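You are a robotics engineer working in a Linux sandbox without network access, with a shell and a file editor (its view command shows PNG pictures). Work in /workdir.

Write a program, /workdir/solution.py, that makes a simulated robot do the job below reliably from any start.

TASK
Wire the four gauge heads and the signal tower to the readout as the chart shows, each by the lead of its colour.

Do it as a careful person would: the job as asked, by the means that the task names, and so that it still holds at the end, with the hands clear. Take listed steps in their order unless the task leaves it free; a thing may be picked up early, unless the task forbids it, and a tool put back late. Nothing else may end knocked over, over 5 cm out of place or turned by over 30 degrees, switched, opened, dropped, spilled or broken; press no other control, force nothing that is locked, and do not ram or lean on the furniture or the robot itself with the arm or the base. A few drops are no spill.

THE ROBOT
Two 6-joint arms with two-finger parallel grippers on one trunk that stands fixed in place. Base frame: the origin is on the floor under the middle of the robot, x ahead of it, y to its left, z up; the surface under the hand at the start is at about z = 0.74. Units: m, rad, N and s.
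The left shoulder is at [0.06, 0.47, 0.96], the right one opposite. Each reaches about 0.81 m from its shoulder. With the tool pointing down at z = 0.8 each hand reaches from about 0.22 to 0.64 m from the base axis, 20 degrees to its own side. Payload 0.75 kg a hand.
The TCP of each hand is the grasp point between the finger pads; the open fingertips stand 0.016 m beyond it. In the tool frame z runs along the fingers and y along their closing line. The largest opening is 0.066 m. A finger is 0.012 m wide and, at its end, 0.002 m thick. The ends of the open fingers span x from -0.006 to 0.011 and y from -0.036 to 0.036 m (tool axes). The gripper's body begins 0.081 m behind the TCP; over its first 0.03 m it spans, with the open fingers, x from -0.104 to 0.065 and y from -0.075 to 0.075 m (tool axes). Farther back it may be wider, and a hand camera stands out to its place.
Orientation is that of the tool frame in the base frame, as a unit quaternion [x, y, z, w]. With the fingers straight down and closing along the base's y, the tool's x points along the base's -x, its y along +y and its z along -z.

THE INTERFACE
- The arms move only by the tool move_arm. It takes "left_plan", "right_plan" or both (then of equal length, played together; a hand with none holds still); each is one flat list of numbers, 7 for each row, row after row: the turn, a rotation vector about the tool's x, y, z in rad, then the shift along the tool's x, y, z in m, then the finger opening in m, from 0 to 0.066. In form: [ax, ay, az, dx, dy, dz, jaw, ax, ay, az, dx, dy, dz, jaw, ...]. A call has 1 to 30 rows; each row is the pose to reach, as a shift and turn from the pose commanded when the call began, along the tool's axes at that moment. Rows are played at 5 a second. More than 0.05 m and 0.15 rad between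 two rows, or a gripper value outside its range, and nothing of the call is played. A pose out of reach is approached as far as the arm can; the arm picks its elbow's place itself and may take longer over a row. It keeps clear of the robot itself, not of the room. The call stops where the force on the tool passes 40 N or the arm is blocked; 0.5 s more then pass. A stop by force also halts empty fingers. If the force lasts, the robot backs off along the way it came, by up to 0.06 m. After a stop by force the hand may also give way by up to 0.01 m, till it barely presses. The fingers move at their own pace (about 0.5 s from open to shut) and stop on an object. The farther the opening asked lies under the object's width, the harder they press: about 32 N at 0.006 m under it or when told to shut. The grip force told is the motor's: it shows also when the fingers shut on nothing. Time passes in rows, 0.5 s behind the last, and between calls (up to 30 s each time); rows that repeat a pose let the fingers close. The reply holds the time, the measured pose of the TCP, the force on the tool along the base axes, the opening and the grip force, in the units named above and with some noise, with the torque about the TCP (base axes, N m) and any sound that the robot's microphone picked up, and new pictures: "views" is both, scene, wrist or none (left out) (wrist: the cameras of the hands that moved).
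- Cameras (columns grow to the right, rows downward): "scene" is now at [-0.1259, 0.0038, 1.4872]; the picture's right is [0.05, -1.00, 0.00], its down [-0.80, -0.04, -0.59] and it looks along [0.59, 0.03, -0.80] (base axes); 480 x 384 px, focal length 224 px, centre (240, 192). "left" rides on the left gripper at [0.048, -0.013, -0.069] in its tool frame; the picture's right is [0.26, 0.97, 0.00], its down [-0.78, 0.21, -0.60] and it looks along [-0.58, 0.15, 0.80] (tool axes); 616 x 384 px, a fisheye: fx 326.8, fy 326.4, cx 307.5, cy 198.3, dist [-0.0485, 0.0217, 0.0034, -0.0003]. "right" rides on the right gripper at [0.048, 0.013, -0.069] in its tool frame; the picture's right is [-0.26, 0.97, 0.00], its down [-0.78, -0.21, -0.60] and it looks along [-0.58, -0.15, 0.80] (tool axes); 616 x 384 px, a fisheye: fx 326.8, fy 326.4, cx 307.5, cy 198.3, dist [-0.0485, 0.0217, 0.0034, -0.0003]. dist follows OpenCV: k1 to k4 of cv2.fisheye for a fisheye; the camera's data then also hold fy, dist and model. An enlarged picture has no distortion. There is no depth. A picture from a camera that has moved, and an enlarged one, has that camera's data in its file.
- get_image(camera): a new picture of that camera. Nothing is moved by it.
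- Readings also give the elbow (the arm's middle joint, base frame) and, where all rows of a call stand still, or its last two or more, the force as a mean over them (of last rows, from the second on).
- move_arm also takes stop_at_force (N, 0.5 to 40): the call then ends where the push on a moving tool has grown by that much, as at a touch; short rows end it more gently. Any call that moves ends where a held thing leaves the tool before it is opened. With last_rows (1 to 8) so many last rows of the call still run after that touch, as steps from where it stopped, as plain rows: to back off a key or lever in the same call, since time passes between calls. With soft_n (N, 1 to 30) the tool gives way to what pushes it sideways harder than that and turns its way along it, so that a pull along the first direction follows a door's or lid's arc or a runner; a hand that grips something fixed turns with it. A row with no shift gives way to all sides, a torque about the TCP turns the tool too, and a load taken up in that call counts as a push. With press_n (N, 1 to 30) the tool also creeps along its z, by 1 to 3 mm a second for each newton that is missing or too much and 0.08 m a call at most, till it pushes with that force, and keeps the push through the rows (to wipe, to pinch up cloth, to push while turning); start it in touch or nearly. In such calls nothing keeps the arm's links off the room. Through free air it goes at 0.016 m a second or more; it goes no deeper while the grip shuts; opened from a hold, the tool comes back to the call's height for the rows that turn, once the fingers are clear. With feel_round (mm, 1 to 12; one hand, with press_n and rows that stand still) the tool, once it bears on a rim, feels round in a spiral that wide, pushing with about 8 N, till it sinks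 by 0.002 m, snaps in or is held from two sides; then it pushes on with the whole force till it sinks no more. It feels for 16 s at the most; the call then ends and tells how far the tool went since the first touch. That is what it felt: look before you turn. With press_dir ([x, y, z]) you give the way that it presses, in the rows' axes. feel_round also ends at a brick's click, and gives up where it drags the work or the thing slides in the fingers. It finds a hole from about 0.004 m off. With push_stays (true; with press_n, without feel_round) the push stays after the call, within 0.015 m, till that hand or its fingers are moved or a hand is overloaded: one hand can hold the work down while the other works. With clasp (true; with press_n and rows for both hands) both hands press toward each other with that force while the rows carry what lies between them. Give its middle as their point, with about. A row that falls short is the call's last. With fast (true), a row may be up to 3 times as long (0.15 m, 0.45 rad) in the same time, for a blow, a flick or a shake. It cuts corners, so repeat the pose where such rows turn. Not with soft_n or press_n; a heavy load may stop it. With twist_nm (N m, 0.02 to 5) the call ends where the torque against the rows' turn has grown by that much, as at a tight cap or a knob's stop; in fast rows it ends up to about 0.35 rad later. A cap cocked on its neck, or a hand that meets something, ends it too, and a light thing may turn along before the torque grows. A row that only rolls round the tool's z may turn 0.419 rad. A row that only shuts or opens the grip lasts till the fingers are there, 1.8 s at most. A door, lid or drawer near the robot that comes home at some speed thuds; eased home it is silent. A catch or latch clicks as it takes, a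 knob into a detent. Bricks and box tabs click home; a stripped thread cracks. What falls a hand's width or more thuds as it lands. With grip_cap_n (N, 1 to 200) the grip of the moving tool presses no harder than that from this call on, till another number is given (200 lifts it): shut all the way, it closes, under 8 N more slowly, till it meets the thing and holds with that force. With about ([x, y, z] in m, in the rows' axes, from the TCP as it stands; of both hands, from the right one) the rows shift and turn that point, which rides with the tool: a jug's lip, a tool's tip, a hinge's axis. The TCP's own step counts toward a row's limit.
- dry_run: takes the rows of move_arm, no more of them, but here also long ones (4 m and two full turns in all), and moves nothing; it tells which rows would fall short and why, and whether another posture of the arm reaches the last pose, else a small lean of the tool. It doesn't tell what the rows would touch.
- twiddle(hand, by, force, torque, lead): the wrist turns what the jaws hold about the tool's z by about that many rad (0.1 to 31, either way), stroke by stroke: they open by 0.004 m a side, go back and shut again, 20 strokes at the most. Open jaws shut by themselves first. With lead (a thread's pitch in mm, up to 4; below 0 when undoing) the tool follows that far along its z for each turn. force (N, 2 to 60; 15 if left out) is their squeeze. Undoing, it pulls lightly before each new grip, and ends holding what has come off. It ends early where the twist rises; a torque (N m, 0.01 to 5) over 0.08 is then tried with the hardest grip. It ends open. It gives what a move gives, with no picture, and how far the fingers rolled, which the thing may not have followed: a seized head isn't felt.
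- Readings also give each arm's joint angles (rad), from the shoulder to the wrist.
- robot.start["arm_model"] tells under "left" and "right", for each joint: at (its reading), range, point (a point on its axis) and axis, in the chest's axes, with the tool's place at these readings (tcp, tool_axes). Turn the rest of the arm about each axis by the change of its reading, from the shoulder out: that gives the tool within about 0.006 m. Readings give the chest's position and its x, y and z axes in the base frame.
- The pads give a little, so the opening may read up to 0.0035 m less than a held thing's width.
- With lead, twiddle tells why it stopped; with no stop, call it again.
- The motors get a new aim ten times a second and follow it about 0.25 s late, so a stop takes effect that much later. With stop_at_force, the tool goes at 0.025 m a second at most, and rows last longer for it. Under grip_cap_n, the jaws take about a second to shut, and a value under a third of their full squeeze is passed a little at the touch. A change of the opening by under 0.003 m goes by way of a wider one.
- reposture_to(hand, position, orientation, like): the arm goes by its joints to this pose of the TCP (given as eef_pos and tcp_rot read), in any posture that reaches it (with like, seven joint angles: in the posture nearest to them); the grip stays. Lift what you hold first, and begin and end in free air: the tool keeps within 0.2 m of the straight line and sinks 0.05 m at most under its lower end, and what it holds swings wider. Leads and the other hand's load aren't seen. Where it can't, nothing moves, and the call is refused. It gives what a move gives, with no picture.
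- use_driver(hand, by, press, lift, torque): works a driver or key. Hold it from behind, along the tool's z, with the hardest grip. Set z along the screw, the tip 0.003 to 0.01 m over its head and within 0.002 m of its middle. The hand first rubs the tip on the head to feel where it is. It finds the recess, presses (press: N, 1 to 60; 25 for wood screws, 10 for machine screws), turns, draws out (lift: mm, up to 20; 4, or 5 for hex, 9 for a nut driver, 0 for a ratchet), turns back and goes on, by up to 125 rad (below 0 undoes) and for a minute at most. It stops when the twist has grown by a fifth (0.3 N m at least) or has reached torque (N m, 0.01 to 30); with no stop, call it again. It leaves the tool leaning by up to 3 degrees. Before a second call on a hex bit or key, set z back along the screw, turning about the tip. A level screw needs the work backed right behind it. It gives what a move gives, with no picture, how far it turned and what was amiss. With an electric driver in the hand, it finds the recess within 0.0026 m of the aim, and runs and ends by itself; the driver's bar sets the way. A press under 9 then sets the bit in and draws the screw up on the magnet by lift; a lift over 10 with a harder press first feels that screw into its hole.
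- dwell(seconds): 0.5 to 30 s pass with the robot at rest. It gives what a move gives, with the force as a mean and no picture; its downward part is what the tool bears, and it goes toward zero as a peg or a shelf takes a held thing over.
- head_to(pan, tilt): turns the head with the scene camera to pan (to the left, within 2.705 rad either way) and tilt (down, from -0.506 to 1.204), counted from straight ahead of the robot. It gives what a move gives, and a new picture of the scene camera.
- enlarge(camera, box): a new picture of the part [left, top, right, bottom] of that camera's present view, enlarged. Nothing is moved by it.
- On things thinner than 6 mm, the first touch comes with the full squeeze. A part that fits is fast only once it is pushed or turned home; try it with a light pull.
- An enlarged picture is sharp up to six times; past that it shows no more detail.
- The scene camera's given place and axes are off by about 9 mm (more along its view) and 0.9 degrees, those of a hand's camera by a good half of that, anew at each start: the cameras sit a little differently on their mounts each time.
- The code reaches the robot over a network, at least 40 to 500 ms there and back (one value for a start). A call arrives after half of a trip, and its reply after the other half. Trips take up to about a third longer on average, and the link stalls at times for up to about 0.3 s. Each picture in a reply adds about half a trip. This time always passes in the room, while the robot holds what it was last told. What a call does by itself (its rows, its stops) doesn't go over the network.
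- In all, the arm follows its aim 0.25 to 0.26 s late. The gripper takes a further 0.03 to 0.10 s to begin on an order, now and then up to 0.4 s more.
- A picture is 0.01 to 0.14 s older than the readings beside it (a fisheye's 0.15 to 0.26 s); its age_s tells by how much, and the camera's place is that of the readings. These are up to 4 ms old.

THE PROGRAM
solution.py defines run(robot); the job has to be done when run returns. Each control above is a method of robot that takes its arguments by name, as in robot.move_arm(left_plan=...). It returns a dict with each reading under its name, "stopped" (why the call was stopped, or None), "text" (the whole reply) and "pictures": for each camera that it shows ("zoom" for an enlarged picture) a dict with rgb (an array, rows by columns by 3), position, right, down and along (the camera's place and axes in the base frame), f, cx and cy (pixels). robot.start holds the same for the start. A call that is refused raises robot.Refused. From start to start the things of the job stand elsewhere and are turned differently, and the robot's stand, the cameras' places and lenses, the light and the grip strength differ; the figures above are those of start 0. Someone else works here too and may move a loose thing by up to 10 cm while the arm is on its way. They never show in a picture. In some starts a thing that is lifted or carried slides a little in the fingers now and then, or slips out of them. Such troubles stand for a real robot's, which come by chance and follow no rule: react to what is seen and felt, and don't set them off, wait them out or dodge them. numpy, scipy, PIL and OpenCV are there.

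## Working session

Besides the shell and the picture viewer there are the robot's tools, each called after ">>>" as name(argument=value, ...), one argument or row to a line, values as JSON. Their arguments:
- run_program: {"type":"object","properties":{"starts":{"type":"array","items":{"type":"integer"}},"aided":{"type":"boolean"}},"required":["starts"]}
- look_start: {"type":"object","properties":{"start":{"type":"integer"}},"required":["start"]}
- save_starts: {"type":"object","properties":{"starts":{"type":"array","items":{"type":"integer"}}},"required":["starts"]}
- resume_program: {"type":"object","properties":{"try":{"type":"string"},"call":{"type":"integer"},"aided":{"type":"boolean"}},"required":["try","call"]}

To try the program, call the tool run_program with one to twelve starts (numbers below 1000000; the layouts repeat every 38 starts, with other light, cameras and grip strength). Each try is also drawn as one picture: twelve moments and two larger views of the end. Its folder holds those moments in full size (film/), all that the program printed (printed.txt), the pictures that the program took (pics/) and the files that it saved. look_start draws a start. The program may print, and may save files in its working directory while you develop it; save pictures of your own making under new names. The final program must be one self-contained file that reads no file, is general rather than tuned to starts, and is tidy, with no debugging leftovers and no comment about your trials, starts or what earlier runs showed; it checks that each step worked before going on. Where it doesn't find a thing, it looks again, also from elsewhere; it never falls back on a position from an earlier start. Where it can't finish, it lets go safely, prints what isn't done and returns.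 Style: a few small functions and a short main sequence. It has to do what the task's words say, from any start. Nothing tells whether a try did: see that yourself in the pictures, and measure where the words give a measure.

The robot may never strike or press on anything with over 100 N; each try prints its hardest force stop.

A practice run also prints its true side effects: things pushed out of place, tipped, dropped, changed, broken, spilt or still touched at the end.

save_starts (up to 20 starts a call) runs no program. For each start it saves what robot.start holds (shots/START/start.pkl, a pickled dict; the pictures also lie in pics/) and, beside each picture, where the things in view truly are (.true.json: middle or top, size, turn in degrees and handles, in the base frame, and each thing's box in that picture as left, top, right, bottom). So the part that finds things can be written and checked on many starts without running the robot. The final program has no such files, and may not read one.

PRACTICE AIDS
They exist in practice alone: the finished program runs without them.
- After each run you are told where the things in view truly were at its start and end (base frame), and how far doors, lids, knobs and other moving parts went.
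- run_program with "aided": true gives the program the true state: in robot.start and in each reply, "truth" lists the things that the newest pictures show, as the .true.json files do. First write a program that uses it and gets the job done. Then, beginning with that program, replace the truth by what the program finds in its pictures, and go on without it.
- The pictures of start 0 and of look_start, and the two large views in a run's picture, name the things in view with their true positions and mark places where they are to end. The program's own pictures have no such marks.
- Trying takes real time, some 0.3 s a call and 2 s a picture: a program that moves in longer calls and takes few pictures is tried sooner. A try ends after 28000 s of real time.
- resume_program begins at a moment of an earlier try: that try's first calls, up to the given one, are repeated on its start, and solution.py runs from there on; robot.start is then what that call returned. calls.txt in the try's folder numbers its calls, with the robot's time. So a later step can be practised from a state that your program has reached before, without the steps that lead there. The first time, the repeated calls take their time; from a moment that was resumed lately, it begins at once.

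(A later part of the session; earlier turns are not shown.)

```bash
cd /workdir && cat src/a_geometry.py src/b_vision.py
```

```text
"""Wires the gauge heads and the signal tower to the readout as the chart shows.

Poses are 4x4 matrices in the base frame. A socket's frame lies in its mouth, x pointing
inward. A plug's frame lies in its front face, x along the pin, so the two coincide once the
plug is home. A hand's frame lies between the fingertips, x away from its camera, z up the fingers.
"""
import itertools
import random
import re
from collections.abc import Callable
from contextlib import suppress
from dataclasses import dataclass
from functools import cache

import cv2
import numpy as np
from scipy.optimize import least_squares, linear_sum_assignment
from scipy.spatial.transform import Rotation

TABLE_Z = 0.74
SOCKET_Z = TABLE_Z + 0.03
PIN, BODY, BOOT, CABLE = 0.013, 0.028, 0.010, 0.45
PLUG_RADIUS, PORT_PITCH = 0.00735, 0.046
PORT_RING = ((0.0091, -1),)                # (radius, +1 if lighter inside) on the readout
HEAD_RING = ((0.0086, 1), (0.0064, -1))    # the same on a gauge head or the tower
HUES = {"red": 0, "yellow": 48, "green": 135, "blue": 218}
COLOURS = (*HUES, "black")

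# Shapes are boxes, each (low corner, high corner) in the frame of the socket.
READOUT_SHAPE = ((0, -0.125, -0.03), (0.12, 0.125, 0.09))
PLUG_SHAPE = ((-0.05, -0.008, -0.008), (0, 0.008, 0.008))
LEAD_SHAPE = ((-0.08, -0.004, -0.03), (0, 0.004, 0.004))
LOW_HEAD = [((0, -0.044, -0.03), (0.089, 0.044, 0.04)), ((0.02, -0.04, 0), (0.07, 0.04, 0.064)),
            ((0.037, -0.008, 0), (0.053, 0.008, 0.085))]
TALL_HEAD = LOW_HEAD[:2] + [((0.022, -0.021, 0), (0.088, 0.021, 0.118))]
HEAD_MIDDLE = (0.045, 0, 0)
TOWER = [((0, -0.029, -0.03), (0.089, 0.029, 0.04)), ((0.027, -0.018, 0), (0.063, 0.018, 0.118))]


class Setback(Exception):
    """A step did not work; the job goes on from a fresh look."""


# ---------------------------------------------------------------- geometry

def frame(turn=(0, 0, 0), place=(0, 0, 0)):
    result = np.eye(4)
    result[:3, :3] = cv2.Rodrigues(np.asarray(turn, float))[0]
    result[:3, 3] = place
    return result


def pose(x=0.0, y=0.0, z=0.0, yaw=0.0, roll=0.0, tilt=0.0):
    """Angles in degrees; a positive tilt raises the x axis."""
    turn = Rotation.from_euler("ZXY", [yaw, roll, -tilt], degrees=True)
    return frame(turn.as_rotvec(), (x, y, z))


def turn_of(matrix):
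    return Rotation.from_matrix(matrix[:3, :3]).as_rotvec()


def yaw_of(matrix):
    return np.degrees(np.arctan2(matrix[1, 0], matrix[0, 0]))


def apply(matrix, points):
    return np.asarray(points) @ matrix[:3, :3].T + matrix[:3, 3]


def distance(a, b):
    return np.linalg.norm(a[:3, 3] - b[:3, 3])


def unit(vectors):
    return vectors / (np.linalg.norm(vectors, axis=-1, keepdims=True) + 1e-12)


def lattice(xs, ys, zs=(0.0,)):
    return np.array(list(itertools.product(xs, ys, zs)), float)


def circles(*sections):
    """Points on circles about the x axis, each given as (x, radius)."""
    angles = np.linspace(0, 2 * np.pi, 72, endpoint=False)
    return np.vstack([np.stack([np.full(72, x), r * np.cos(angles), r * np.sin(angles)], 1)
                      for x, r in sections])


def levelled(matrix):
    return pose(*matrix[:3, 3], yaw_of(matrix))


def middle_of(plug):
    return apply(plug, (-BODY / 2, 0, 0))


def between(start, end, step):
    """Evenly spaced poses after start, up to end."""
    turn, shift = turn_of(inverse(start) @ end), (inverse(start) @ end)[:3, 3]
    count = int(max(np.linalg.norm(shift) / step, np.linalg.norm(turn) / 0.14)) + 1
    return [start @ frame(turn * k / count, shift * k / count) for k in range(1, count + 1)]


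def clearance(points, boxes):
    """The least distance from points to boxes, each (pose, low corner, high corner); below 0 inside."""
    least, columns = np.inf, np.reshape(points, (-1, 3)).T.copy()
    for at, low, high in boxes:
        local = at[:3, :3].T @ (columns - at[:3, 3:])
        beyond = np.maximum(np.reshape(low, (3, 1)) - local, local - np.reshape(high, (3, 1)))
        gaps = np.linalg.norm(np.maximum(beyond, 0), axis=0) + np.minimum(beyond.max(0), 0)
        least = np.minimum(least, gaps.reshape(np.shape(points)[:-1]).min(-1))
    return least


inverse = np.linalg.inv


# ---------------------------------------------------------------- pictures

def given_pose(picture):
    result = frame(place=picture["position"])
    axes = np.array([picture["right"], picture["down"], picture["along"]]).T
    result[:3, :3] = Rotation.from_matrix(axes).as_matrix()
    return result


class View:
    """A picture with its lens and the pose of its camera."""

    def __init__(self, picture, camera):
        self.rgb = np.asarray(picture["rgb"], np.float32)
        self.camera = camera
        self.focal = np.array([picture["f"], picture.get("fy", picture["f"])])
        self.centre = np.array([picture["cx"], picture["cy"]]) - 0.5
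        self.fisheye = picture["dist"] if picture.get("model") == "fisheye" else None

    def stretch(self, angle):
        return np.polyval([*self.fisheye[::-1], 1], angle ** 2)

    def project(self, points):
        local = apply(inverse(self.camera), points)
        across, depth = local[..., :2], local[..., 2:]
        if self.fisheye is None:
            return self.centre + self.focal * across / np.maximum(depth, 1e-3)
        angle = np.arctan2(np.linalg.norm(across, axis=-1, keepdims=True), depth)
        return self.centre + self.focal * unit(across) * angle * self.stretch(angle)

    def rays(self, pixels):
        """Unit directions in the camera's frame."""
        flat = (np.asarray(pixels) - self.centre) / self.focal
        radius = np.linalg.norm(flat, axis=-1, keepdims=True)
        angle = np.arctan(radius)
        if self.fisheye is not None:
            for _ in range(8):
                angle = radius / self.stretch(angle)
        return np.concatenate([unit(flat) * np.sin(angle), np.cos(angle)], -1)

    def on_level(self, pixel, z):
        ray = self.camera[:3, :3] @ self.rays(pixel)
        return self.camera[:3, 3] + ray * (z - self.camera[2, 3]) / min(ray[2], -1e-3)

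    def plane(self, corner, right, down, size):
        """The picture as it lies on a plane; right and down are the steps of one pixel."""
        columns, rows = np.meshgrid(np.arange(size[0]), np.arange(size[1]))
        points = corner + columns[..., None] * np.array(right) + rows[..., None] * np.array(down)
        return cv2.remap(self.rgb, self.project(points).astype(np.float32), None, cv2.INTER_LINEAR)


def sample(image, pixels):
    return cv2.remap(image, pixels.astype(np.float32), None, cv2.INTER_LINEAR,
                     borderMode=cv2.BORDER_REPLICATE)


def blur(image, sigma):
    return cv2.GaussianBlur(image.astype(np.float32), (0, 0), sigma)


def ramp(values, zero, one):
    return np.clip((values - zero) / (one - zero), 0, 1).astype(np.float32)


def morph(mask, operation, size):
    kernel = cv2.getStructuringElement(cv2.MORPH_ELLIPSE, (size, size))
    return cv2.morphologyEx(mask.astype(np.uint8), operation, kernel) > 0


def blobs(mask):
    """The label image, and (label, left, top, width, height, area) of each connected part."""
    count, labels, stats, _ = cv2.connectedComponentsWithStats(mask.astype(np.uint8))
    return labels, [(k, *stats[k]) for k in range(1, count)]


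def likeness(rgb, colour):
    """From 0 to 1: how much each pixel looks like a lead of that colour."""
    hue, saturation, value = cv2.split(cv2.cvtColor(rgb, cv2.COLOR_RGB2HSV))
    strength = saturation * value / (value + 6)
    if colour == "black":
        return ramp(value / (np.percentile(value[::4, ::4], 93) + 1), 0.62, 0.2) * ramp(strength, 0.5, 0.33)
    off = np.abs((hue - HUES[colour] + 180) % 360 - 180)
    floor = 0.45 if colour == "yellow" else 0.33
    return ramp(strength, floor, floor + 0.28) * ramp(off, 32, 22)


# ---------------------------------------------------------------- fitting shapes to edges

def outline(view, at, corners, count=72):
    """Points round the silhouette of a convex shape, and their outward normals in the picture."""
    pixels = view.project(apply(at, corners))
    ring = cv2.convexHull(pixels.astype(np.float32), returnPoints=False).ravel()
    ring = np.append(ring, ring[0])
    walked = np.r_[0, np.cumsum(np.linalg.norm(np.diff(pixels[ring], axis=0), axis=1))]
    stops = np.linspace(0, walked[-1], count, endpoint=False)
    points = np.stack([np.interp(stops, walked, corners[ring, k]) for k in range(3)], 1)
    pixels = view.project(apply(at, points))
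    normals = unit((np.roll(pixels, -1, 0) - np.roll(pixels, 1, 0))[:, ::-1] * (1, -1))
    return points, normals * np.sign(np.sum(normals * (pixels - pixels.mean(0))))


def search_shape(view, parts, guess, spread, scale):
    """The change of pose, in units of spread, that gives the most contrast across the outlines."""
    rng = np.random.default_rng(0)
    edges = [(*outline(view, guess, corners, 36), blur(field, max(0.6, 0.0005 * scale)))
             for corners, field in parts]
    best = np.zeros((1, 6))
    for width, count in ((1.2, 4000), (0.35, 1500), (0.12, 1000)):
        tries = best[np.arange(count) % len(best)] + rng.normal(0, width, (count, 6))
        tries[:len(best)] = best
        tries *= spread > 0
        turns = Rotation.from_rotvec(tries[:, :3] * spread[:3]).as_matrix()
        score = -0.003 * np.sum(tries ** 2, 1)
        for points, normals, field in edges:
            moved = points @ turns.transpose(0, 2, 1) + (tries[:, 3:] * spread[3:])[:, None]
            pixels, step = view.project(apply(guess, moved)), normals * max(1.2, 0.001 * scale)
            contrast = sample(field, pixels - step) - sample(field, pixels + step)
            score += np.clip(contrast, -0.1, 0.6).mean(1) / len(edges)
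        best = tries[np.argsort(-score)[:20]]
    return best[0]


def nearest_edges(field, pixels, normals, reach):
    """How far along each normal the field falls most steeply, and by how much it falls there."""
    steps = np.linspace(-reach, reach, 41)
    line = pixels[:, None] + normals[:, None] * steps[:, None]
    fall = sample(field, line - normals[:, None]) - sample(field, line + normals[:, None])
    peak = np.argmax(np.sqrt(np.maximum(fall, 0)) * (1 - 0.3 * (steps / reach) ** 2), 1)
    for _ in range(4):
        near = np.clip(peak[:, None] + (-1, 0, 1), 0, 40)
        peak = np.clip(peak + np.argmax(np.take_along_axis(fall, near, 1), 1) - 1, 0, 40)
    return steps[peak], fall[np.arange(len(peak)), peak] * (peak % 40 > 0)


def fit_shape(view, parts, guess, spread):
    """Fits convex parts, each (corners, field that is high inside it), near a guessed pose.

    spread holds the doubt about the guess: three turns and three shifts in its own axes.
    Returns the pose and the share of the outline that lies on an edge.
    """
    spread = np.array(spread, float)
    scale = view.focal[0] / distance(view.camera, guess)
    tolerance = max(0.5, 0.00022 * scale)

    def placed(change):
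        return guess @ frame(*np.split(change * spread, 2))

    change = search_shape(view, parts, guess, spread, scale)
    fields = [blur(field, max(0.5, 0.00008 * scale)) for _, field in parts]
    for reach in (0.0014, 0.001, 0.001, 0.0007, 0.0007, 0.0006, 0.0006):
        normal, pull, found = np.eye(6), -change, []
        for (corners, _), field in zip(parts, fields):
            points, normals = outline(view, placed(change), corners)
            pixels = view.project(apply(placed(change), points))
            miss, fall = nearest_edges(field, pixels, normals, max(2.0, reach * scale))
            nudged = [view.project(apply(placed(change + d), points)) for d in np.eye(6) * 1e-3]
            slopes = np.sum((np.array(nudged) - pixels) * normals, 2) * 1e3
            weight = np.clip(fall / 0.08 - 0.4, 0, 1) / (1 + (miss / tolerance) ** 2)
            weighted = slopes * weight / tolerance ** 2
            normal, pull = normal + weighted @ slopes.T, pull + weighted @ miss
            found.append((fall > 0.05) & (np.abs(miss) < 1.6 * tolerance))
        change = change + np.linalg.solve(normal, pull)
    return placed(change), np.mean(found)


def fit_ring(view, ring, guess, spread):
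    grey = view.rgb.mean(2)
    around = sample(grey, view.project(apply(guess, circles((0, 0.004), (0, 0.008), (0, 0.012))))[None])
    grey = grey / (np.percentile(around, 95) + 5)
    return fit_shape(view, [(circles((0, r)), sign * grey) for r, sign in ring], guess, spread)


def fit_plug(view, colour, guess, spread):
    bevel = 0.0007
    body = circles((0, PLUG_RADIUS - bevel), (-bevel, PLUG_RADIUS),
                   (bevel - BODY, PLUG_RADIUS), (-BODY, PLUG_RADIUS - bevel))
    boot = circles((-BODY, 0.0051), (-BODY - BOOT, 0.0032))
    dark = -0.6 * np.log(view.rgb.max(2) + 12)
    field = dark if colour == "black" else likeness(view.rgb, colour)
    return fit_shape(view, [(body, field), (boot, dark)], guess, spread)


def caught_on(view, colour, at):
    """Where along a held plug another lead lies on it, or None."""
    sections = ((-BODY - BOOT, -BODY - 0.002, 0.004), (-BODY, 0, PLUG_RADIUS), (0, PIN - 0.001, 0.004))
    points = np.vstack([lattice(np.arange(rear, front, 0.0005), radius * np.linspace(-0.5, 0.5, 5), (0.85 * radius,))
                        for rear, front, radius in sections])
    rgb, x = sample(view.rgb, view.project(apply(at, points))[None]), points[:, 0]
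    foreign = np.max([likeness(rgb, other)[0] for other in HUES if other != colour], 0)
    if colour != "black" and (inverse(at) @ view.camera)[0, 3] < -BODY:
        dark = rgb[0].max(1) < 1.6 * np.percentile(rgb[0, x < -BODY].max(1), 35) + 6
        foreign += 0.6 * (dark & (x > -BODY) & (likeness(rgb, colour)[0] < 0.2))
    return np.average(x, weights=foreign) if foreign.mean() > 0.03 else None


# ---------------------------------------------------------------- sockets, labels and the chart

@dataclass(eq=False)
class Socket:
    at: np.ndarray
    ring: tuple
    label: np.ndarray
    shape: list
    colour: str = ""
    done: bool = False
    lost: bool = False             # it may have moved since it was last seen
    word: np.ndarray = None        # its name on the chart
    origin: np.ndarray = None      # where it stood at first
    patience: int = 7              # how many more times it may be moved

    def named_in(self, label):
        return 0.5 if self.word is None else word_match(self.word, label)


def ring_marks(view):
    """(kind of ring, middle pixel, long diameter) of all that is shaped like a socket's ring."""
    grey = blur(view.rgb.mean(2), 0.5)
    ground = cv2.medianBlur(np.clip(grey, 0, 255).astype(np.uint8), 61) + 2.0
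    ratio = cv2.resize(grey / ground, None, fx=2, fy=2, interpolation=cv2.INTER_CUBIC)
    masks = [(HEAD_RING, ratio > level) for level in (1.5, 1.25, 1.8, 1.05, 0.85)]
    masks += [(PORT_RING, ratio < level) for level in (0.7, 0.55, 0.85)]
    marks = []
    for ring, mask in masks:
        contours, links = cv2.findContours(mask.astype(np.uint8), cv2.RETR_CCOMP, cv2.CHAIN_APPROX_NONE)
        for k, contour in enumerate(contours):
            if links[0, k, 3] >= 0 or not 45 < len(contour) < 400:
                continue
            middle, (short, long), angle = cv2.fitEllipse(contour)
            local = (contour[:, 0] - middle) @ frame((0, 0, np.radians(angle)))[:2, :2]
            if not short > 0.3 * long or np.std(np.linalg.norm(2 * local / (short, long), axis=1)) > 0.05:
                continue
            pixel = np.array(middle) / 2 - 0.25
            if all(np.linalg.norm(pixel - other) > 5 or long / 2 > 1.2 * size for _, other, size in marks):
                marks.append((ring, pixel, long / 2))
    return marks


def word_image(ink):
    """The letters in a patch of ink, levelled and scaled to one size; None if there are none."""
    ink = np.clip(ink / (np.percentile(ink, 99) + 1e-6), 0, 1).astype(np.float32)
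    labels, parts = blobs(ink > 0.5)
    letters = np.isin(labels, [k for k, x, y, w, h, area in parts
                               if h >= 12 and area > 0.2 * w * h and min(x, y) > 0
                               and x + w < ink.shape[1] and y + h < ink.shape[0]])
    rows, columns = np.nonzero(letters)
    if len(rows) < 430:
        return None
    slope = min(np.linspace(-0.3, 0.3, 61),
                key=lambda s: np.ptp(np.percentile(rows - s * columns, (3, 97))))
    top, bottom = np.percentile(rows - slope * columns, (2, 98))
    left, right = np.percentile(columns, (0.3, 99.7))
    x, y = np.meshgrid(left + (right - left) * np.linspace(-0.03, 1.03, 120),
                       top + (bottom - top) * np.linspace(-0.1, 1.1, 24))
    return blur(sample(ink, np.dstack([x, y + slope * x])), 1.0)


def word_match(word, label):
    """How well a word of the chart fits into a label, at the place, width and slope that suit it best."""
    fits = []
    for slope in np.linspace(-0.15, 0.15, 7):
        shear = np.array([[1, 0, 0], [slope, 1, -slope * label.shape[1] / 2]])
        level = cv2.warpAffine(label, shear, label.shape[::-1], flags=cv2.WARP_INVERSE_MAP | cv2.INTER_LINEAR)
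        for width in np.geomspace(58, min(label.shape[1], 160), 25).astype(int):
            scores = cv2.matchTemplate(level, cv2.resize(word, (width, len(word))), cv2.TM_CCOEFF_NORMED)
            _, score, _, (left, top) = cv2.minMaxLoc(scores)
            fits.append((score, shear @ [[width / word.shape[1], 0, left], [0, 1, top], [0, 0, 1]]))
    score, warp = max(fits, key=lambda fit: fit[0])
    with suppress(cv2.error):
        if score > 0.65:
            score = cv2.findTransformECC(word, label, warp.astype(np.float32), cv2.MOTION_AFFINE,
                                         (cv2.TERM_CRITERIA_COUNT, 15, 0), None, 1)[0]
    return score


def read_label(view, at, ring):
    """The lettering above a socket, as seen from straight ahead."""
    half, step = (0.025 if ring is PORT_RING else 0.05), 0.0005
    grey = view.plane(apply(at, (0, half, 0.036)), -step * at[:3, 1], (0, 0, -step),
                      (int(2 * half / step), 58)).mean(2)
    operation = cv2.MORPH_BLACKHAT if ring is PORT_RING else cv2.MORPH_TOPHAT
    return blur(cv2.morphologyEx(grey, operation, np.ones((13, 13), np.uint8)), 1.0)


def shape_behind(view, at):
    """The shape of a socket's device, by what stands on its housing: a lamp, a black probe or neither."""
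    lamp, probe, housing = (sample(view.rgb, view.project(apply(at, points))[None]) for points in (
        lattice((0.045,), (-0.008, 0, 0.008), np.linspace(0.06, 0.11, 8)),
        lattice((0.04,), np.linspace(-0.006, 0.006, 13), (0.09, 0.094, 0.098)),
        lattice((0.005, 0.01), (-0.025, -0.02, 0.02, 0.025), (0.04,))))
    if sum(likeness(lamp, colour).mean() for colour in ("red", "green")) > 0.5:
        return TOWER
    return TALL_HEAD if np.percentile(probe.max(2), 15) < 0.52 * np.median(housing.max(2)) else LOW_HEAD


def find_sockets(view):
    """The empty sockets that show clearly, from left to right."""
    fits, sockets = [], []
    for ring, pixel, diameter in ring_marks(view):
        place = view.on_level(pixel, SOCKET_Z)
        size = diameter / view.focal[0] * np.linalg.norm(place - view.camera[:3, 3])
        if 0.014 < size < 0.025 and 0.3 < place[0] < 0.8 and abs(place[1]) < 0.7:
            fits += [(*fit_ring(view, ring, pose(*place, yaw), (0, 0, 0.25, 0.001, 0.001, 0)), ring)
                     for yaw in (-20, 20)]
    for at, found, ring in sorted(fits, key=lambda fit: -fit[1]):
        hole = sample(view.rgb, view.project(apply(at, circles((0, 0.003))))[None])
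        if (found > 0.72 and abs(yaw_of(at)) < 80 and all(distance(at, other.at) > 0.02 for other in sockets)
                and (hole.mean() < 60 or all(likeness(hole, colour).mean() < 0.5 for colour in HUES))):
            sockets.append(Socket(at, ring, read_label(view, at, ring), shape_behind(view, at)))
    return sorted(sockets, key=lambda socket: -socket.at[1, 3])


def see_seated(view, head):
    """Whether a head shows with its plug in; follows it if its lead has pulled it round."""
    for yaw in sorted(range(-70, 71, 10), key=abs):
        guess = head.at @ pose(*HEAD_MIDDLE, yaw) @ inverse(pose(*HEAD_MIDDLE))
        at, found = fit_plug(view, head.colour, guess, (0, 0, 0.1, 0.005, 0.005, 0))
        if found > 0.38 and head.named_in(read_label(view, at, head.ring)) > 0.75:
            head.at = at if distance(at, head.at) > 0.008 else head.at
            return True
    return False


def facing(left, right):
    """The pose midway between two sockets of one face."""
    (x, y, _), middle = (left.at - right.at)[:3, 3], (left.at + right.at)[:3, 3] / 2
    return left.at if left is right else pose(*middle, np.degrees(np.arctan2(-x, y)))


def find_ports(view, sockets):
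    """The readout's row of sockets, filled in where a lead covers a part of a ring."""
    rings = [socket for socket in sockets if socket.ring is PORT_RING]
    pairs = [(a, b) for a, b in zip(rings, rings[1:]) if abs(distance(a.at, b.at) - PORT_PITCH) < 0.006]
    if not pairs:
        return []
    left, right = pairs[len(pairs) // 2]
    fits = [fit_ring(view, PORT_RING, facing(left, right) @ pose(y=-k * distance(left.at, right.at)),
                     (0, 0, 0.02, 0.002, 0.002, 0)) for k in np.arange(-3.5, 4)]
    row = max((fits[k:k + len(COLOURS)] for k in range(4)), key=lambda row: sum(found for _, found in row))
    return [Socket(at, PORT_RING, read_label(view, at, PORT_RING), [READOUT_SHAPE])
            for at, found in row if found > 0.5]


def chart_word(grey, end, length, span):
    """The word beside one end of a drawn lead; span is how far it may reach, in lead lengths."""
    x, y = np.meshgrid(np.arange(*sorted((0, span)), 0.004), np.arange(-0.16, 0.12, 0.004))
    patch = blur(sample(grey, end + x[..., None] * length + y[..., None] * (0, length[0])), 1.2)
    ink = cv2.morphologyEx(patch, cv2.MORPH_BLACKHAT, np.ones((21, 21), np.uint8))
    for line in ((1, 41), (41, 1)):
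        ink -= cv2.morphologyEx(ink, cv2.MORPH_OPEN, np.ones(line, np.uint8))
    return word_image(cv2.morphologyEx(ink, cv2.MORPH_OPEN, np.ones((3, 3), np.uint8)))


def read_chart(view, readout):
    """For each colour whose row shows: the words at the two ends of its drawn lead."""
    step = 0.0008
    rgb = view.plane(apply(readout, (0.2, 0.4, 0.36)), -step * readout[:3, 1], (0, 0, -step), (1000, 500))
    grey, rows = rgb.mean(2), {}
    for colour in COLOURS:
        mask = morph(likeness(rgb, colour) > 0.5, cv2.MORPH_OPEN, 3)
        labels, parts = blobs(mask)
        for k, _, _, width, height, area in parts:
            if not (100 < width < 280 and height < 0.45 * width and area < 0.08 * width ** 2):
                continue
            knobs, ends = blobs(morph(labels == k, cv2.MORPH_OPEN, 11))
            ends = sorted(tuple(np.argwhere(knobs == end[0]).mean(0)[::-1]) for end in ends)
            if len(ends) != 2 or ends[1][0] - ends[0][0] < 0.7 * width:
                continue
            middle, length = np.mean(ends, 0), 1.15 * np.subtract(ends[1], ends[0])
            words = (chart_word(grey, middle - length / 2, length, -0.85),
                     chart_word(grey, middle + length / 2, length, 0.47))
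            if all(word is not None for word in words):
                rows[colour] = words
    return rows


# ---------------------------------------------------------------- leads on the bench

class TopView:
    """Where each colour of lead shows on the bench, from above, at a pixel a millimetre."""

    CORNER = np.array([0.1, -0.7, TABLE_Z + PLUG_RADIUS])

    def __init__(self, view, boxes):
        rgb = view.plane(self.CORNER, (0.001, 0, 0), (0, 0.001, 0), (700, 1400))
        hidden = np.zeros(rgb.shape[:2], np.uint8)
        eye = view.camera[:3, 3]
        for at, low, high in boxes:
            rays = apply(at, lattice(*zip(low, high))) - eye
            shadow = eye + rays * (self.CORNER[2] - eye[2]) / np.minimum(rays[:, 2:], -0.01)
            cv2.fillConvexPoly(hidden, cv2.convexHull(self.pixels(shadow).astype(np.int32)), 1)
        middle = rgb[350:1050:4, 120:380:4].reshape(-1, 3)
        wood = np.median(middle[middle[:, 0] >= 0.6 * np.percentile(middle[:, 0], 97)], 0) + 1
        red, green, blue = cv2.split((blur(rgb, 0.8) + 2) / wood)
        self.bare = ramp(np.abs(np.log(blue / red)), 0.2, 0.1) * ramp(green, 0.2, 0.3)
        labels, parts = blobs(morph(morph(self.bare > 0.5, cv2.MORPH_OPEN, 5), cv2.MORPH_CLOSE, 9))
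        self.inland = morph(np.isin(labels, [part[0] for part in parts if part[5] > 9000]), cv2.MORPH_CLOSE, 51)
        self.maps = {colour: likeness(rgb, colour) for colour in HUES}
        plain, light = (1 - np.max(list(self.maps.values()), 0)) * (hidden == 0), np.max([red, green, blue], 0)
        thin = light / cv2.morphologyEx(np.minimum(light, 1.1), cv2.MORPH_CLOSE, np.ones((9, 9)))
        grey, lines = (1 - self.bare) * plain, ramp(thin, 0.7, 0.5) * cv2.erode(plain, np.ones((7, 7)))
        self.maps["black"] = np.maximum(grey * ramp(green, 0.65, 0.5), lines)
        self.metal = grey * ramp(green, 0.45, 0.6)
        self.clutter = np.max(list(self.maps.values()), 0)

    def pixels(self, points):
        return (points[..., :2] - self.CORNER[:2]) * 1000

    def mean(self, image, at, points):
        return float(sample(image, self.pixels(apply(at, points))[None]).mean())

    def plug_scores(self, colour, middles, yaw):
        own, turn = self.maps[colour], pose(yaw=yaw)[:2, :2]
        pattern = ((own, 1.0, range(-12, 13, 4), (-6, -3, 3, 6)),
                   (own, -0.5, range(-12, 13, 6), (-11, 11)),
                   (own, -0.3, (-21, -18, 18, 21), (-8, 8)),
                   (own, -0.4, (19, 22, 25), (-1, 1)),
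                   (self.bare, 0.5, range(-24, 25, 12), (-13, 13)),
                   (self.metal, 0.3, (17, 20, 23), (-1, 1)),
                   (self.maps["black"], 0.3, (-22, -20, -18), (-2, 0, 2)),
                   (own, 0.2, (-34, -31, -28), (0,)))
        return sum(weight * sample(image, middles[:, None] + lattice(xs, ys)[:, :2] @ turn.T).mean(1)
                   for image, weight, xs, ys in pattern)

    def plugs(self, colour, least):
        """Poses of the plugs of one colour that score at least that much, the clearest first."""
        thick = morph(morph(self.maps[colour] > 0.4, cv2.MORPH_CLOSE, 7), cv2.MORPH_OPEN, 7)
        middles = np.argwhere(thick & (self.inland | (colour != "black")))[:30000, ::-1]
        if not len(middles):
            return []
        yaws = np.arange(-180, 180, 5)
        scores = np.array([self.plug_scores(colour, middles, yaw) for yaw in yaws])
        found = []
        while scores.max() > least:
            turn, k = np.unravel_index(scores.argmax(), scores.shape)
            found.append(pose(*(self.CORNER + (*middles[k] / 1000, 0)), yaws[turn]) @ pose(BODY / 2))
            scores[:, np.linalg.norm(middles - middles[k], axis=1) < 14] = 0
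        return found


@dataclass(eq=False)
class Plug:
    at: np.ndarray
    colour: str
    top: TopView
```

```bash
cd /workdir && cat src/c_arm.py src/d_calibration.py src/e_bench.py
```

```text
# ---------------------------------------------------------------- an arm

FINGERTIP = frame((0, np.pi, 0), (0.0075, 0, 0.0165))      # the hand's frame in the tool's
STICTION = np.array([3.5, 12, 7, 4, 4, 2]) * 1e-3           # rad that a joint trails its aim
STIFFNESS = np.array([66, 200, 235, 52, 110, 9])            # N m a rad
REACH = 0.6                                                 # from the shoulder to the wrist
WIDE, AJAR, SHUT = 0.066, 0.029, 0.0


@cache
def hand_points(opening):
    """Points on the fingers, the gripper's body, its cameras and the wrist."""
    parts = [lattice((-0.012, 0.025), np.linspace(-0.075, 0.075, 11), (0.09, 0.118)),
             lattice((0.045, 0.065, 0.085, 0.105), (-0.025, 0, 0.025), (0.115, 0.155)),
             lattice((-0.058, -0.041), (-0.027, 0, 0.027), (0.08, 0.105)),
             lattice((-0.035, 0.035), (-0.035, 0.035), (0.16, 0.2, 0.25))]
    for height in (0, 0.008, 0.016, 0.025, 0.035, 0.045, 0.055, 0.065, 0.078):
        grown = min(height, 0.065)
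        side = opening / 2 + 0.002 + 0.28 * grown
        parts.append(lattice(np.linspace(-0.31 * grown, 0.009 + 0.41 * grown, 4), (-side, side), (height,)))
    return np.vstack(parts)


class Arm:
    """An arm with soft joints whose readings are off by errors that calibration finds."""

    def __init__(self, robot, side):
        model, chest = robot.start["arm_model"][side], np.array(robot.start["chest position"])
        axes, points, self.rest, self.limits = (np.delete(model[key], 2, 0)
                                                for key in ("axis", "point", "at", "range"))
        self.axes, self.points = unit(axes), points + chest
        self.tool_at_rest = frame(turn_of(np.transpose(model["tool_axes"])), model["tcp"] + chest)
        self.robot, self.side, self.sign = robot, side, 1 if side == "left" else -1
        self.popped = False                                  # a plug was heard coming out
        self.take(robot.start)
        self.aim, self.aim_known, self.jaw = self.tool, True, WIDE
        self.mount = inverse(self.tool @ FINGERTIP) @ given_pose(robot.start["pictures"][side])
        self.errors = np.zeros(12)                           # joint offsets, base shift, camera turn
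        self.lags = np.array([-STICTION, STICTION])          # when turning back, and forth

    def chain(self, angles):
        """The tool's pose at these angles, and its Jacobian."""
        link, axes, points = np.eye(4), [], []
        for axis, point, angle in zip(self.axes, self.points, angles - self.rest):
            axes.append(link[:3, :3] @ axis)
            points.append(apply(link, point))
            joint = frame(axis * angle)
            joint[:3, 3] = point - joint[:3, :3] @ point
            link = link @ joint
        tool = link @ self.tool_at_rest
        return tool, np.hstack([axes, np.cross(axes, tool[:3, 3] - points)]).T

    def unchain(self, goal, angles):
        for _ in range(25):
            tool, jacobian = self.chain(angles)
            miss = np.r_[turn_of(goal[:3, :3] @ tool[:3, :3].T), goal[:3, 3] - tool[:3, 3]]
            if np.abs(miss).max() < 1e-5:
                break
            step = np.linalg.solve(jacobian.T @ jacobian + 1e-5 * np.eye(6), jacobian.T @ miss)
            angles = angles + step * min(1, 0.5 / np.abs(step).max())
        return angles

    def hand_at(self, angles):
        return frame(place=self.errors[6:9]) @ self.chain(angles + self.errors[:6])[0] @ FINGERTIP

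    def camera_at(self, angles):
        return self.hand_at(angles) @ frame(self.errors[9:]) @ self.mount

    def angles_for(self, hand, near):
        tool = frame(place=-self.errors[6:9]) @ hand @ inverse(FINGERTIP)
        return self.unchain(tool, near + self.errors[:6]) - self.errors[:6]

    def strain(self, angles, push):
        """How far each joint gives when the fingertips push with that force."""
        tool, jacobian = self.chain(angles + self.errors[:6])
        return jacobian.T @ np.r_[np.cross(tool[:3, :3] @ FINGERTIP[:3, 3], push), push] / STIFFNESS

    def wrist(self, hand):
        """The way from the shoulder to the wrist."""
        return apply(hand, (0.0075, 0, 0.216)) - self.points[1]

    def torque(self, point, push):
        """What a push asks of the first joint, which is soft and soon counts as blocked."""
        return abs(np.cross(point - self.points[0], push)[2])

    def posture(self, hand):
        """Joint angles well within the arm's range that put the hand there, or None."""
        wrist = self.wrist(hand)
        if not 0.12 < np.linalg.norm(wrist) < REACH + 0.01:
            return None
        heading = np.arctan2(wrist[1], wrist[0]) * self.axes[0, 2]
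        angles = np.array([heading, 0.4, 1.2, 0, 1.3, 0])
        tool, jacobian = self.chain(angles)
        angles[5] = turn_of(hand @ inverse(tool @ FINGERTIP)) @ jacobian[:3, 5]
        angles = (self.angles_for(hand, angles) + np.pi) % (2 * np.pi) - np.pi
        within = np.all((angles > self.limits[:, 0] + 0.05) & (angles < self.limits[:, 1] - 0.05))
        easy = angles[2] > 0.25 and abs(angles[3]) < 2 and angles[4] > 0.2 and abs(angles[5]) < 2.9
        return angles if within and easy and distance(self.hand_at(angles), hand) < 0.001 else None

    @property
    def hand(self):
        return self.hand_at(self.angles)

    def take(self, reply):
        self.tool = frame(Rotation.from_quat(reply[self.side + "_tcp_rot"]).as_rotvec(),
                          reply[self.side + "_eef_pos"])
        self.angles = self.unchain(self.tool, np.delete(reply[self.side + "_joint angles"], 2))
        self.opening, self.force = reply[self.side + "_opening"], np.array(reply[self.side + "_force"])
        self.clicked = bool(re.search("heard:.*(snap|click)", reply.get("text", "")))
        self.popped |= bool(re.search("heard:.*pop", reply.get("text", "")))

    def play(self, rows):
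        plan = [float(value) for row in rows for value in (*turn_of(row), *row[:3, 3], self.jaw)]
        reply = self.robot.move_arm(**{self.side + "_plan": plan})
        self.take(reply)
        self.aim = frame(turn_of(self.aim @ rows[-1]), apply(self.aim, rows[-1][:3, 3]))
        if reply["stopped"] or re.search("commanded pose is now|out of reach", reply["text"]):
            self.aim, self.aim_known = self.tool, False
            raise Setback(f"the {self.side} arm fell short ({reply['stopped'] or 'out of reach'})")

    def renew_aim(self):
        """In free air: commands the present pose outright, since rows count from the last command."""
        self.aim, self.aim_known = self.tool, True
        self.take(self.robot.reposture_to(
            hand=self.side, position=self.aim[:3, 3].tolist(), like=np.insert(self.angles, 2, 0).tolist(),
            orientation=Rotation.from_matrix(self.aim[:3, :3]).as_quat().tolist()))

    def send(self, postures):
        """Aims the joints at each posture in turn."""
        aims = [self.aim]
        for angles in np.clip(postures, self.limits[:, 0] + 0.05, self.limits[:, 1] - 0.02):
            aims += between(aims[-1], self.chain(angles)[0], 0.048)
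        aims = aims[1:] + aims[-1:]
        for first in range(0, len(aims), 30):
            self.play(inverse(self.aim) @ aims[first:first + 30])

    def follow(self, path, learn=0.0, push=(0, 0, 0)):
        """Moves the hand along poses; each joint is led by its lag, and by what a push asks of it."""
        postures = [self.angles]
        for hand in path:
            postures.append(self.angles_for(hand, postures[-1]))
        forth = np.clip((postures[-1] - postures[-2]) / 0.003 + 0.5, 0, 1)
        lead = self.lags[0] * (1 - forth) + self.lags[1] * forth + self.strain(postures[-1], push)
        self.send(np.array(postures[1:]) + lead)
        if self.aim_known and distance(self.hand, path[-1]) < 0.025:
            gain = learn * np.array([0.7, 1, 0.8, 0.5, 0.5, 0.5]) * np.where([forth < 0.25, forth > 0.75], 1, 0.4)
            self.lags = np.sort(np.clip(self.lags + gain * (postures[-1] - self.angles), -0.04, 0.04), 0)

    def go(self, hand, learn=0.0):
        self.follow(between(self.hand, hand, 0.02), learn)

    def grip(self, opening):
        self.jaw = opening
        self.play([np.eye(4)] * 3)

    def release(self):
        """Eases off and lets go."""
        if self.jaw == SHUT:
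            self.go(self.hand)
            self.grip(min(self.opening + 0.016, WIDE))

    def look(self):
        return View(self.robot.get_image(camera=self.side)["pictures"][self.side], self.camera_at(self.angles))

    def look_at(self, point, width):
        """An enlarged picture, that many metres wide, round a point."""
        view = View(self.robot.start["pictures"][self.side], self.camera_at(self.angles))
        half = min(view.focal[0] * width / 2 / np.linalg.norm(point - view.camera[:3, 3]), 150)
        middle = np.clip(view.project(point), half, np.array(view.rgb.shape[1::-1]) - half)
        reply = self.robot.enlarge(camera=self.side, box=np.r_[middle - half, middle + half].round().tolist())
        return View(reply["pictures"]["zoom"], view.camera)


# ---------------------------------------------------------------- calibration

ARM_DOUBT = np.r_[np.radians([1, 1, 1, 3, 3, 3]), [0.005] * 3, np.radians([0.5] * 3)]
HEAD_DOUBT = np.r_[np.radians([0.8] * 3), 0.007, 0.007, 0.018]
VIEWPOINTS = ((-0.18, 0.06, 0.19, -10, -10, 38), (-0.12, 0.0, 0.11, 0, -20, 30),
              (-0.13, 0.03, 0.12, 40, -10, 25), (-0.10, 0.05, 0.17, 65, 0, 12),
              (-0.12, 0.15, 0.08, 0, 10, 20), (-0.12, 0.24, 0.12, 10, -15, 15),
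              (-0.12, 0.12, 0.12, -45, 0, 30), (-0.10, 0.13, 0.17, -75, 0, 20),
              (-0.19, 0.05, 0.06, -30, 0, 18))


def centre_mount(arm, views):
    """Shifts the hand camera's place so that the open fingertips lie where it sees them."""
    grey = np.max([blur(view.rgb.mean(2), 0.7) for view in views], 0)
    labels, parts = blobs(grey < 0.6 * np.median(grey[:80]))
    fingers = np.isin(labels, [k for k, _, top, _, height, _ in parts if top + height == len(grey)])
    rays = views[0].rays(np.argwhere(fingers)[:, ::-1]) @ arm.mount[:3, :3].T
    rays, eye = rays / -rays[:, 2:], arm.mount[:3, 3]
    x, y, _ = (eye + rays * eye[2]).T
    tips = [rays[np.argmin(np.where(side * y > 0, x + 0.5 * side * y, 1))] for side in (1, -1)]
    seen_from = -np.mean(tips, 0) * arm.opening / (tips[0][1] - tips[1][1])
    if np.linalg.norm(seen_from - eye) < 0.025:
        arm.mount[:3, 3] = seen_from


def match_rings(view, marks, sockets, doubt):
    """(ray in the camera, socket) for the marks that one small turn of the camera explains."""
    seen = view.rays([pixel for _, pixel, _ in marks])
    places = apply(inverse(view.camera), [socket.at[:3, 3] for socket in sockets])
    expected, sizes = unit(places), 0.018 * view.focal[0] / np.linalg.norm(places, axis=1)
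    pairs = np.array([(m, s) for m, (ring, _, size) in enumerate(marks) for s, socket in enumerate(sockets)
                      if ring is socket.ring and 0.7 < size / sizes[s] < 1.4
                      and np.linalg.norm(seen[m] - expected[s]) < 3 * doubt])
    best, most = [], 1.0
    for two in itertools.combinations(pairs, 2):
        m, s = np.transpose(two)
        if m[0] != m[1] and s[0] != s[1]:
            turn = Rotation.align_vectors(expected[s], seen[m])[0]
            miss = np.linalg.norm(turn.apply(seen[pairs[:, 0]]) - expected[pairs[:, 1]], axis=1) / 0.03
            score = np.maximum(1 - miss ** 2, 0).sum() - 0.2 * (turn.magnitude() / doubt) ** 2
            if score > most:
                best, most = pairs[miss < 1], score
    return [(seen[m], sockets[s]) for m, s in best]


def adjust(bench, sightings):
    """Fits the errors of the arms and of the scene camera to (arm, angles, matched rings)."""
    rays = apply(inverse(bench.camera), [socket.at[:3, 3] for socket in bench.sockets])
    doubts = np.r_[HEAD_DOUBT, ARM_DOUBT, ARM_DOUBT]

    def misses(scaled):
        bench.camera_error, bench.arms[0].errors, bench.arms[1].errors = np.split(scaled * doubts, (6, 18))
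        camera = bench.camera
        for socket, ray in zip(bench.sockets, rays @ camera[:3, :3].T):
            socket.at[:3, 3] = camera[:3, 3] + ray * (SOCKET_Z - camera[2, 3]) / ray[2]
        found = [(distance(a.at, b.at) - PORT_PITCH) / 0.0003 for a, b in zip(bench.ports, bench.ports[1:])]
        for arm, angles, matches in sightings:
            into_camera = inverse(arm.camera_at(angles))
            for ray, socket in matches:
                found.extend((unit(apply(into_camera, socket.at[:3, 3])) - ray) / 0.005)
        return np.r_[scaled, np.arcsinh(found)]

    start = np.r_[bench.camera_error, bench.arms[0].errors, bench.arms[1].errors] / doubts
    misses(start + least_squares(lambda step: misses(start + step), 0 * start, method="lm", ftol=1e-3).x)


def calibrate(bench):
    """Each hand looks at the sockets from several sides, which shows how its readings are off."""
    sightings = []
    adjust(bench, sightings)
    bench.align_ports(bench.ports)
    for arm, port in zip(bench.arms, (bench.ports[0], bench.ports[-1])):
        mirror = (1, arm.sign, 1, arm.sign, arm.sign, 1)
        hands = [port.at @ pose(*np.multiply(viewpoint, mirror)) for viewpoint in VIEWPOINTS]
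        shots = [(angles, view := arm.look(), ring_marks(view)) for angles in bench.tour(arm, hands)]
        centre_mount(arm, [view for _, view, _ in shots])
        known = 0
        for angles, view, marks in sorted(shots, key=lambda shot: -len(shot[2])):
            view.camera = arm.camera_at(angles)
            matches = match_rings(view, marks, bench.sockets, 0.03 if known else 0.09) if marks else []
            if len(matches) >= (2 if known else 5):
                known += 1
                sightings.append((arm, angles, matches))
                adjust(bench, sightings)
        if known < 3:
            raise Setback(f"the {arm.side} hand saw too few sockets")


# ---------------------------------------------------------------- the bench

PLATFORM = (np.eye(4), (-0.3, -0.8, 0.6), (0.18, 0.8, 0.835))           # on which the arms stand
BRINK = (np.eye(4), (0, -0.8, 0.7), (0.236, 0.8, TABLE_Z - 0.007))      # the gap before the bench


class Bench:
    """The arms, the sockets and what the scene camera last saw."""

    def __init__(self, robot):
        self.robot = robot
        self.arms = [Arm(robot, "left"), Arm(robot, "right")]
        self.overview = robot.head_to(pan=0, tilt=0.9)["pictures"]["scene"]
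        self.camera_error = np.zeros(6)
        self.ports, self.heads, self.plugs = [], [], []
        self.readout = self.view = self.top = None
        self.courses = {}            # where each lead lay before the first plug went in
        self.in_vain = []            # the moves that left their socket empty

    @property
    def camera(self):
        return given_pose(self.overview) @ frame(*np.split(self.camera_error, 2))

    @property
    def sockets(self):
        return self.ports + self.heads

    def empty(self, colour):
        return [socket for socket in self.sockets if socket.colour == colour and not socket.done]

    def loose(self, colour):
        return [plug for plug in self.plugs if plug.colour == colour]

    def failures(self, colour):
        return sum(move.plug.colour == colour for move in self.in_vain)

    def devices(self, moved=()):
        """Boxes round the devices; moved gives the poses of those heads that are to stand elsewhere."""
        places = {head: head.at for head in self.heads} | dict(moved)
        boxes = [(at, *box) for head, at in places.items() for box in head.shape]
        return boxes if self.readout is None else [(self.readout, *READOUT_SHAPE), *boxes]

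    def obstacles(self, moved=()):
        return [PLATFORM, BRINK, *self.devices(moved), *((s.at, *PLUG_SHAPE) for s in self.sockets if s.done)]

    def photograph(self, far_point):
        """A sharp picture of the bench up to a point, put together from enlargements."""
        self.overview = self.robot.get_image(camera="scene")["pictures"]["scene"]
        whole, tile = View(self.overview, self.camera), np.array([80, 64])
        corners = whole.project([(0.2, 0.5, TABLE_Z), (0.2, -0.5, TABLE_Z), far_point])
        counts = np.ceil(np.ptp(corners, axis=0) / tile).astype(int)
        first = np.array([corners[:2, 0].mean(), corners[:2, 1].mean()]) - counts * tile * (0.5, 1)
        first = np.clip(first.astype(int), 0, whole.rgb.shape[1::-1] - counts * tile)
        pictures, tiles = [], []
        for left, top in first + lattice(*map(range, counts))[:, :2].astype(int) * tile:
            box = np.r_[left, top, (left, top) + tile]
            pictures.append(self.robot.enlarge(camera="scene", box=box.tolist())["pictures"]["zoom"])
            rgb = pictures[-1]["rgb"].astype(np.float32)
            small = cv2.resize(rgb, tile, interpolation=cv2.INTER_AREA).sum(2) + 1
            gains = whole.rgb[box[1]:box[3], box[0]:box[2]].sum(2) / small
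            tiles.append(rgb * np.median(gains[small >= small.mean()]))
        rgb = np.hstack([np.vstack(column) for column in np.split(np.array(tiles), counts[0])])
        return View({**pictures[0], "rgb": rgb}, self.camera)

    def travel(self, arm, goal, lowest=0.9, load=np.zeros((0, 3))):
        """Takes the hand to a pose by the shortest way that keeps clear of things."""
        start, last = arm.hand, arm.posture(goal)
        if last is None:
            raise Setback(f"out of the {arm.side} arm's reach")
        points, boxes = np.vstack([hand_points(max(arm.opening, arm.jaw)), load]), self.obstacles()
        turns = [arm.hand_at(angles) for angles in np.linspace(arm.angles, last, 9)]
        turning = 8 * max(np.linalg.norm(turn_of(inverse(a) @ b)) for a, b in zip(turns, turns[1:]))
        step = 0.03 if len(load) else 0.044

        def way(height, back):
            up, over = (frame(place=(0, 0, max(0, height - end[2, 3]))) @ end for end in (start, goal))
            leave, arrive = up[:3, 3] - (back, 0, 0), over[:3, 3] - back * levelled(goal)[:3, 0]
            count = int(max(np.linalg.norm(arrive - leave) / step, turning / 0.125)) + 2
            across = [frame(turn_of(arm.hand_at(angles)), place) for angles, place
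                      in zip(np.linspace(arm.angles, last, count), np.linspace(leave, arrive, count))]
            stops = [start, up, *across, over, goal]
            return [hand for a, b in zip(stops, stops[1:]) if np.abs(a - b).max() > 1e-3
                    for hand in between(a, b, step)] or [goal]

        def cost(path):
            crowding = sum(max(0, 1 - clearance(apply(hand, points), boxes) / 0.015) ** 3 for hand in path)
            overreach = 30 * max(0, max(np.linalg.norm(arm.wrist(hand)) for hand in path) - REACH)
            return crowding + overreach + sum(distance(a, b) for a, b in zip([start] + path, path))

        arm.follow(min((way(lowest + rise, back) for rise in (0, 0.03, 0.06, 0.1, 0.14)
                        for back in (0, 0.04, 0.09)), key=cost), learn=0.8)
        if distance(arm.hand, goal) > (0.025 if arm.aim_known else 0.1):
            raise Setback(f"the {arm.side} hand did not arrive")

    def park(self, arm):
        self.travel(arm, pose(0.28, 0.5 * arm.sign, 1.03), 0.93)
        if not arm.aim_known:
            arm.renew_aim()

    def tour(self, arm, hands, until=bool):
        """Halts at each of those poses that the hand can safely take, then parks it."""
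        arm.jaw = WIDE
        for hand in hands:
            free = clearance(apply(hand, hand_points(WIDE)), self.obstacles()) > 0.025
            if not until() and free and arm.posture(hand) is not None:
                self.travel(arm, hand, 0.88)
                yield arm.angles
        self.park(arm)

    def align_ports(self, seen):
        """Places the readout and all its sockets by those that were seen."""
        sides = {port: PORT_PITCH * ((len(self.ports) - 1) / 2 - k) for k, port in enumerate(self.ports)}
        self.readout = levelled(facing(seen[0], seen[-1])) @ pose(y=-(sides[seen[0]] + sides[seen[-1]]) / 2)
        for port, side in sides.items():
            port.at = self.readout @ pose(y=side)

    def recognise(self, found):
        """Takes sockets that were seen empty for known ones, by label and place; returns the others."""
        def score(new, old):
            apart = distance(new.at, old.at)
            if new.ring is not old.ring or apart > 0.15:
                return 0
            return old.named_in(new.label) + 0.5 * (apart < (0.04 if old.lost else 0.02)) - apart

        scores = np.array([[score(new, old) for old in self.sockets] for new in found]).reshape(-1, len(self.sockets))
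        seen = {self.sockets[old]: found[new] for new, old in zip(*linear_sum_assignment(scores, maximize=True))
                if scores[new, old] > 0.66}
        for socket, sight in seen.items():
            socket.at, socket.done, socket.lost = sight.at, False, False
        if seen.keys() & self.ports:
            self.align_ports([port for port in self.ports if port in seen])
        return [sight for sight in found if sight not in seen.values()]

    def survey(self):
        """Looks where the sockets and the loose plugs are now, and which sockets are empty."""
        self.view = self.photograph((max(s.at[0, 3] for s in self.sockets) + 0.03, 0, SOCKET_Z + 0.04))
        for head in self.heads:
            if head.done:
                head.lost = not see_seated(self.view, head) and any(arm.popped for arm in self.arms)
        for arm in self.arms:
            arm.popped = False
        self.recognise(find_sockets(self.view))
        self.plugs = []
        self.top = self.note_plugs(self.view)
        if not any(socket.done for socket in self.sockets):
            self.courses |= {colour: course(self.loose(colour)) for colour in COLOURS if len(self.loose(colour)) == 2}

    def note_plugs(self, view, colours=COLOURS, least_score=1.6, least_fit=0):
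        top = TopView(view, [PLATFORM, BRINK, *self.devices()])
        for colour in filter(self.empty, colours):
            for guess in top.plugs(colour, least_score):
                known = [(s.at, 0.026) for s in self.sockets if s.done and s.colour == colour]
                known += [(plug.at, 0.014) for plug in self.loose(colour)]
                fresh = all(np.linalg.norm(middle_of(guess) - view.on_level(view.project(middle_of(at)), guess[2, 3]))
                            > reach for at, reach in known)
                if fresh and len(known) < 2 and clearance(middle_of(guess)[None], self.devices()) > 0.002:
                    at, found = fit_plug(view, colour, guess, (0, 0, 0.06, 0.0015, 0.0015, 0))
                    if found >= least_fit:
                        self.plugs.append(Plug(at, colour, top))
        return top


def assign_colours(bench, chart):
    for end, sockets in enumerate((bench.heads, bench.ports)):
        scores = [[word_match(chart[colour][end], socket.label) if colour in chart else 0.6
                   for colour in COLOURS] for socket in sockets]
        for k, colour in zip(*linear_sum_assignment(scores, maximize=True)):
            sockets[k].colour, sockets[k].word = COLOURS[colour], chart.get(COLOURS[colour], (None, None))[end]


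def search_heads(bench):
    """Looks with the hand cameras for the sockets of heads that the scene camera does not show."""
    def complete():
        return sum(not head.lost for head in bench.heads) >= len(COLOURS)

    lost = [head.at for head in bench.heads if head.lost]
    for arm in sorted(bench.arms, key=lambda arm: -arm.sign * (lost[0][1, 3] if lost else -1)):
        own = sorted((head for head in bench.heads if arm.sign * (head.at - bench.readout)[1, 3] > 0),
                     key=lambda head: -arm.sign * head.at[1, 3])
        places = lost + [head.at @ pose(x, y) for x, y in ((0.12, 0), (0, 0.11), (0, -0.11)) for head in own]
        hands = [place @ pose(yaw=yaw * arm.sign) @ pose(-0.11, 0, 0.155, tilt=22)
                 for place in places for yaw in (-45, -20, 40)]
        if not complete():
            for _ in bench.tour(arm, hands, until=complete):
                found = find_sockets(arm.look_at(apply(arm.hand, (0.045, 0, -0.185)), 0.24))
                fresh = [socket for socket in bench.recognise([s for s in found if s.ring is HEAD_RING])
                         if clearance(apply(socket.at, [HEAD_MIDDLE]), bench.devices()) > 0.02]
                bench.heads += fresh[:len(COLOURS) - len(bench.heads)]
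    for head in bench.heads:
        head.lost = False


def search_chart(bench, chart):
    """Reads further rows of the chart with the hand cameras."""
    for arm in bench.arms:
        hands = [bench.readout @ pose(-0.03, side * arm.sign, 0.27, -100 * side * arm.sign, 0, 55)
                 for side in (0.05, 0.15)]
        if len(chart) < len(COLOURS) - 1:
            for _ in bench.tour(arm, hands):
                view = arm.look_at(apply(bench.readout, (0.2, 0, 0.16)), 0.4)
                chart = read_chart(view, bench.readout) | chart
    return chart


def search_plugs(bench, colour):
    """Looks along the bench with the hand cameras; in the end a half-covered plug will do."""
    def complete():
        return len(bench.loose(colour)) >= len(bench.empty(colour))

    shown = (bench.top.maps[colour] * bench.top.inland)[:, :350].sum(1) + 1e-6
    near = TopView.CORNER[1] + np.average(np.arange(len(shown)), weights=shown) / 1000
    for arm in sorted(bench.arms, key=lambda arm: -arm.sign * near):
        hands = [pose(0.29, y * arm.sign, 0.9, -90 * arm.sign)
                 for y in sorted((0.08, 0.2, 0.32, 0.44, 0.56), key=lambda y: abs(y - 0.05 - arm.sign * near))]
        if not complete():
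            for _ in bench.tour(arm, hands, until=complete):
                bench.note_plugs(arm.look())
    if not bench.loose(colour):
        bench.note_plugs(bench.view, [colour], least_score=1.15, least_fit=0.4)


def read_station(bench):
    """Finds the sockets, and from the chart which colour of lead each is to get."""
    for arm in bench.arms:
        bench.park(arm)
    view = bench.photograph((0.85, 0, 1.05))
    sockets = find_sockets(view)
    bench.ports, bench.heads = find_ports(view, sockets), [s for s in sockets if s.ring is HEAD_RING]
    if len(bench.ports) != len(COLOURS) or not bench.heads:
        raise Setback("the readout's sockets are not all in view")
    calibrate(bench)
    bench.align_ports(bench.ports)
    view.camera = bench.camera
    chart = search_chart(bench, read_chart(view, bench.readout))
    if len(chart) < len(COLOURS) - 1:
        raise Setback("the chart could not be read")
    search_heads(bench)
    assign_colours(bench, chart)
    bench.heads = [head for head in bench.heads if head.colour]
    for head in bench.heads:
        head.origin = head.at.copy()
```

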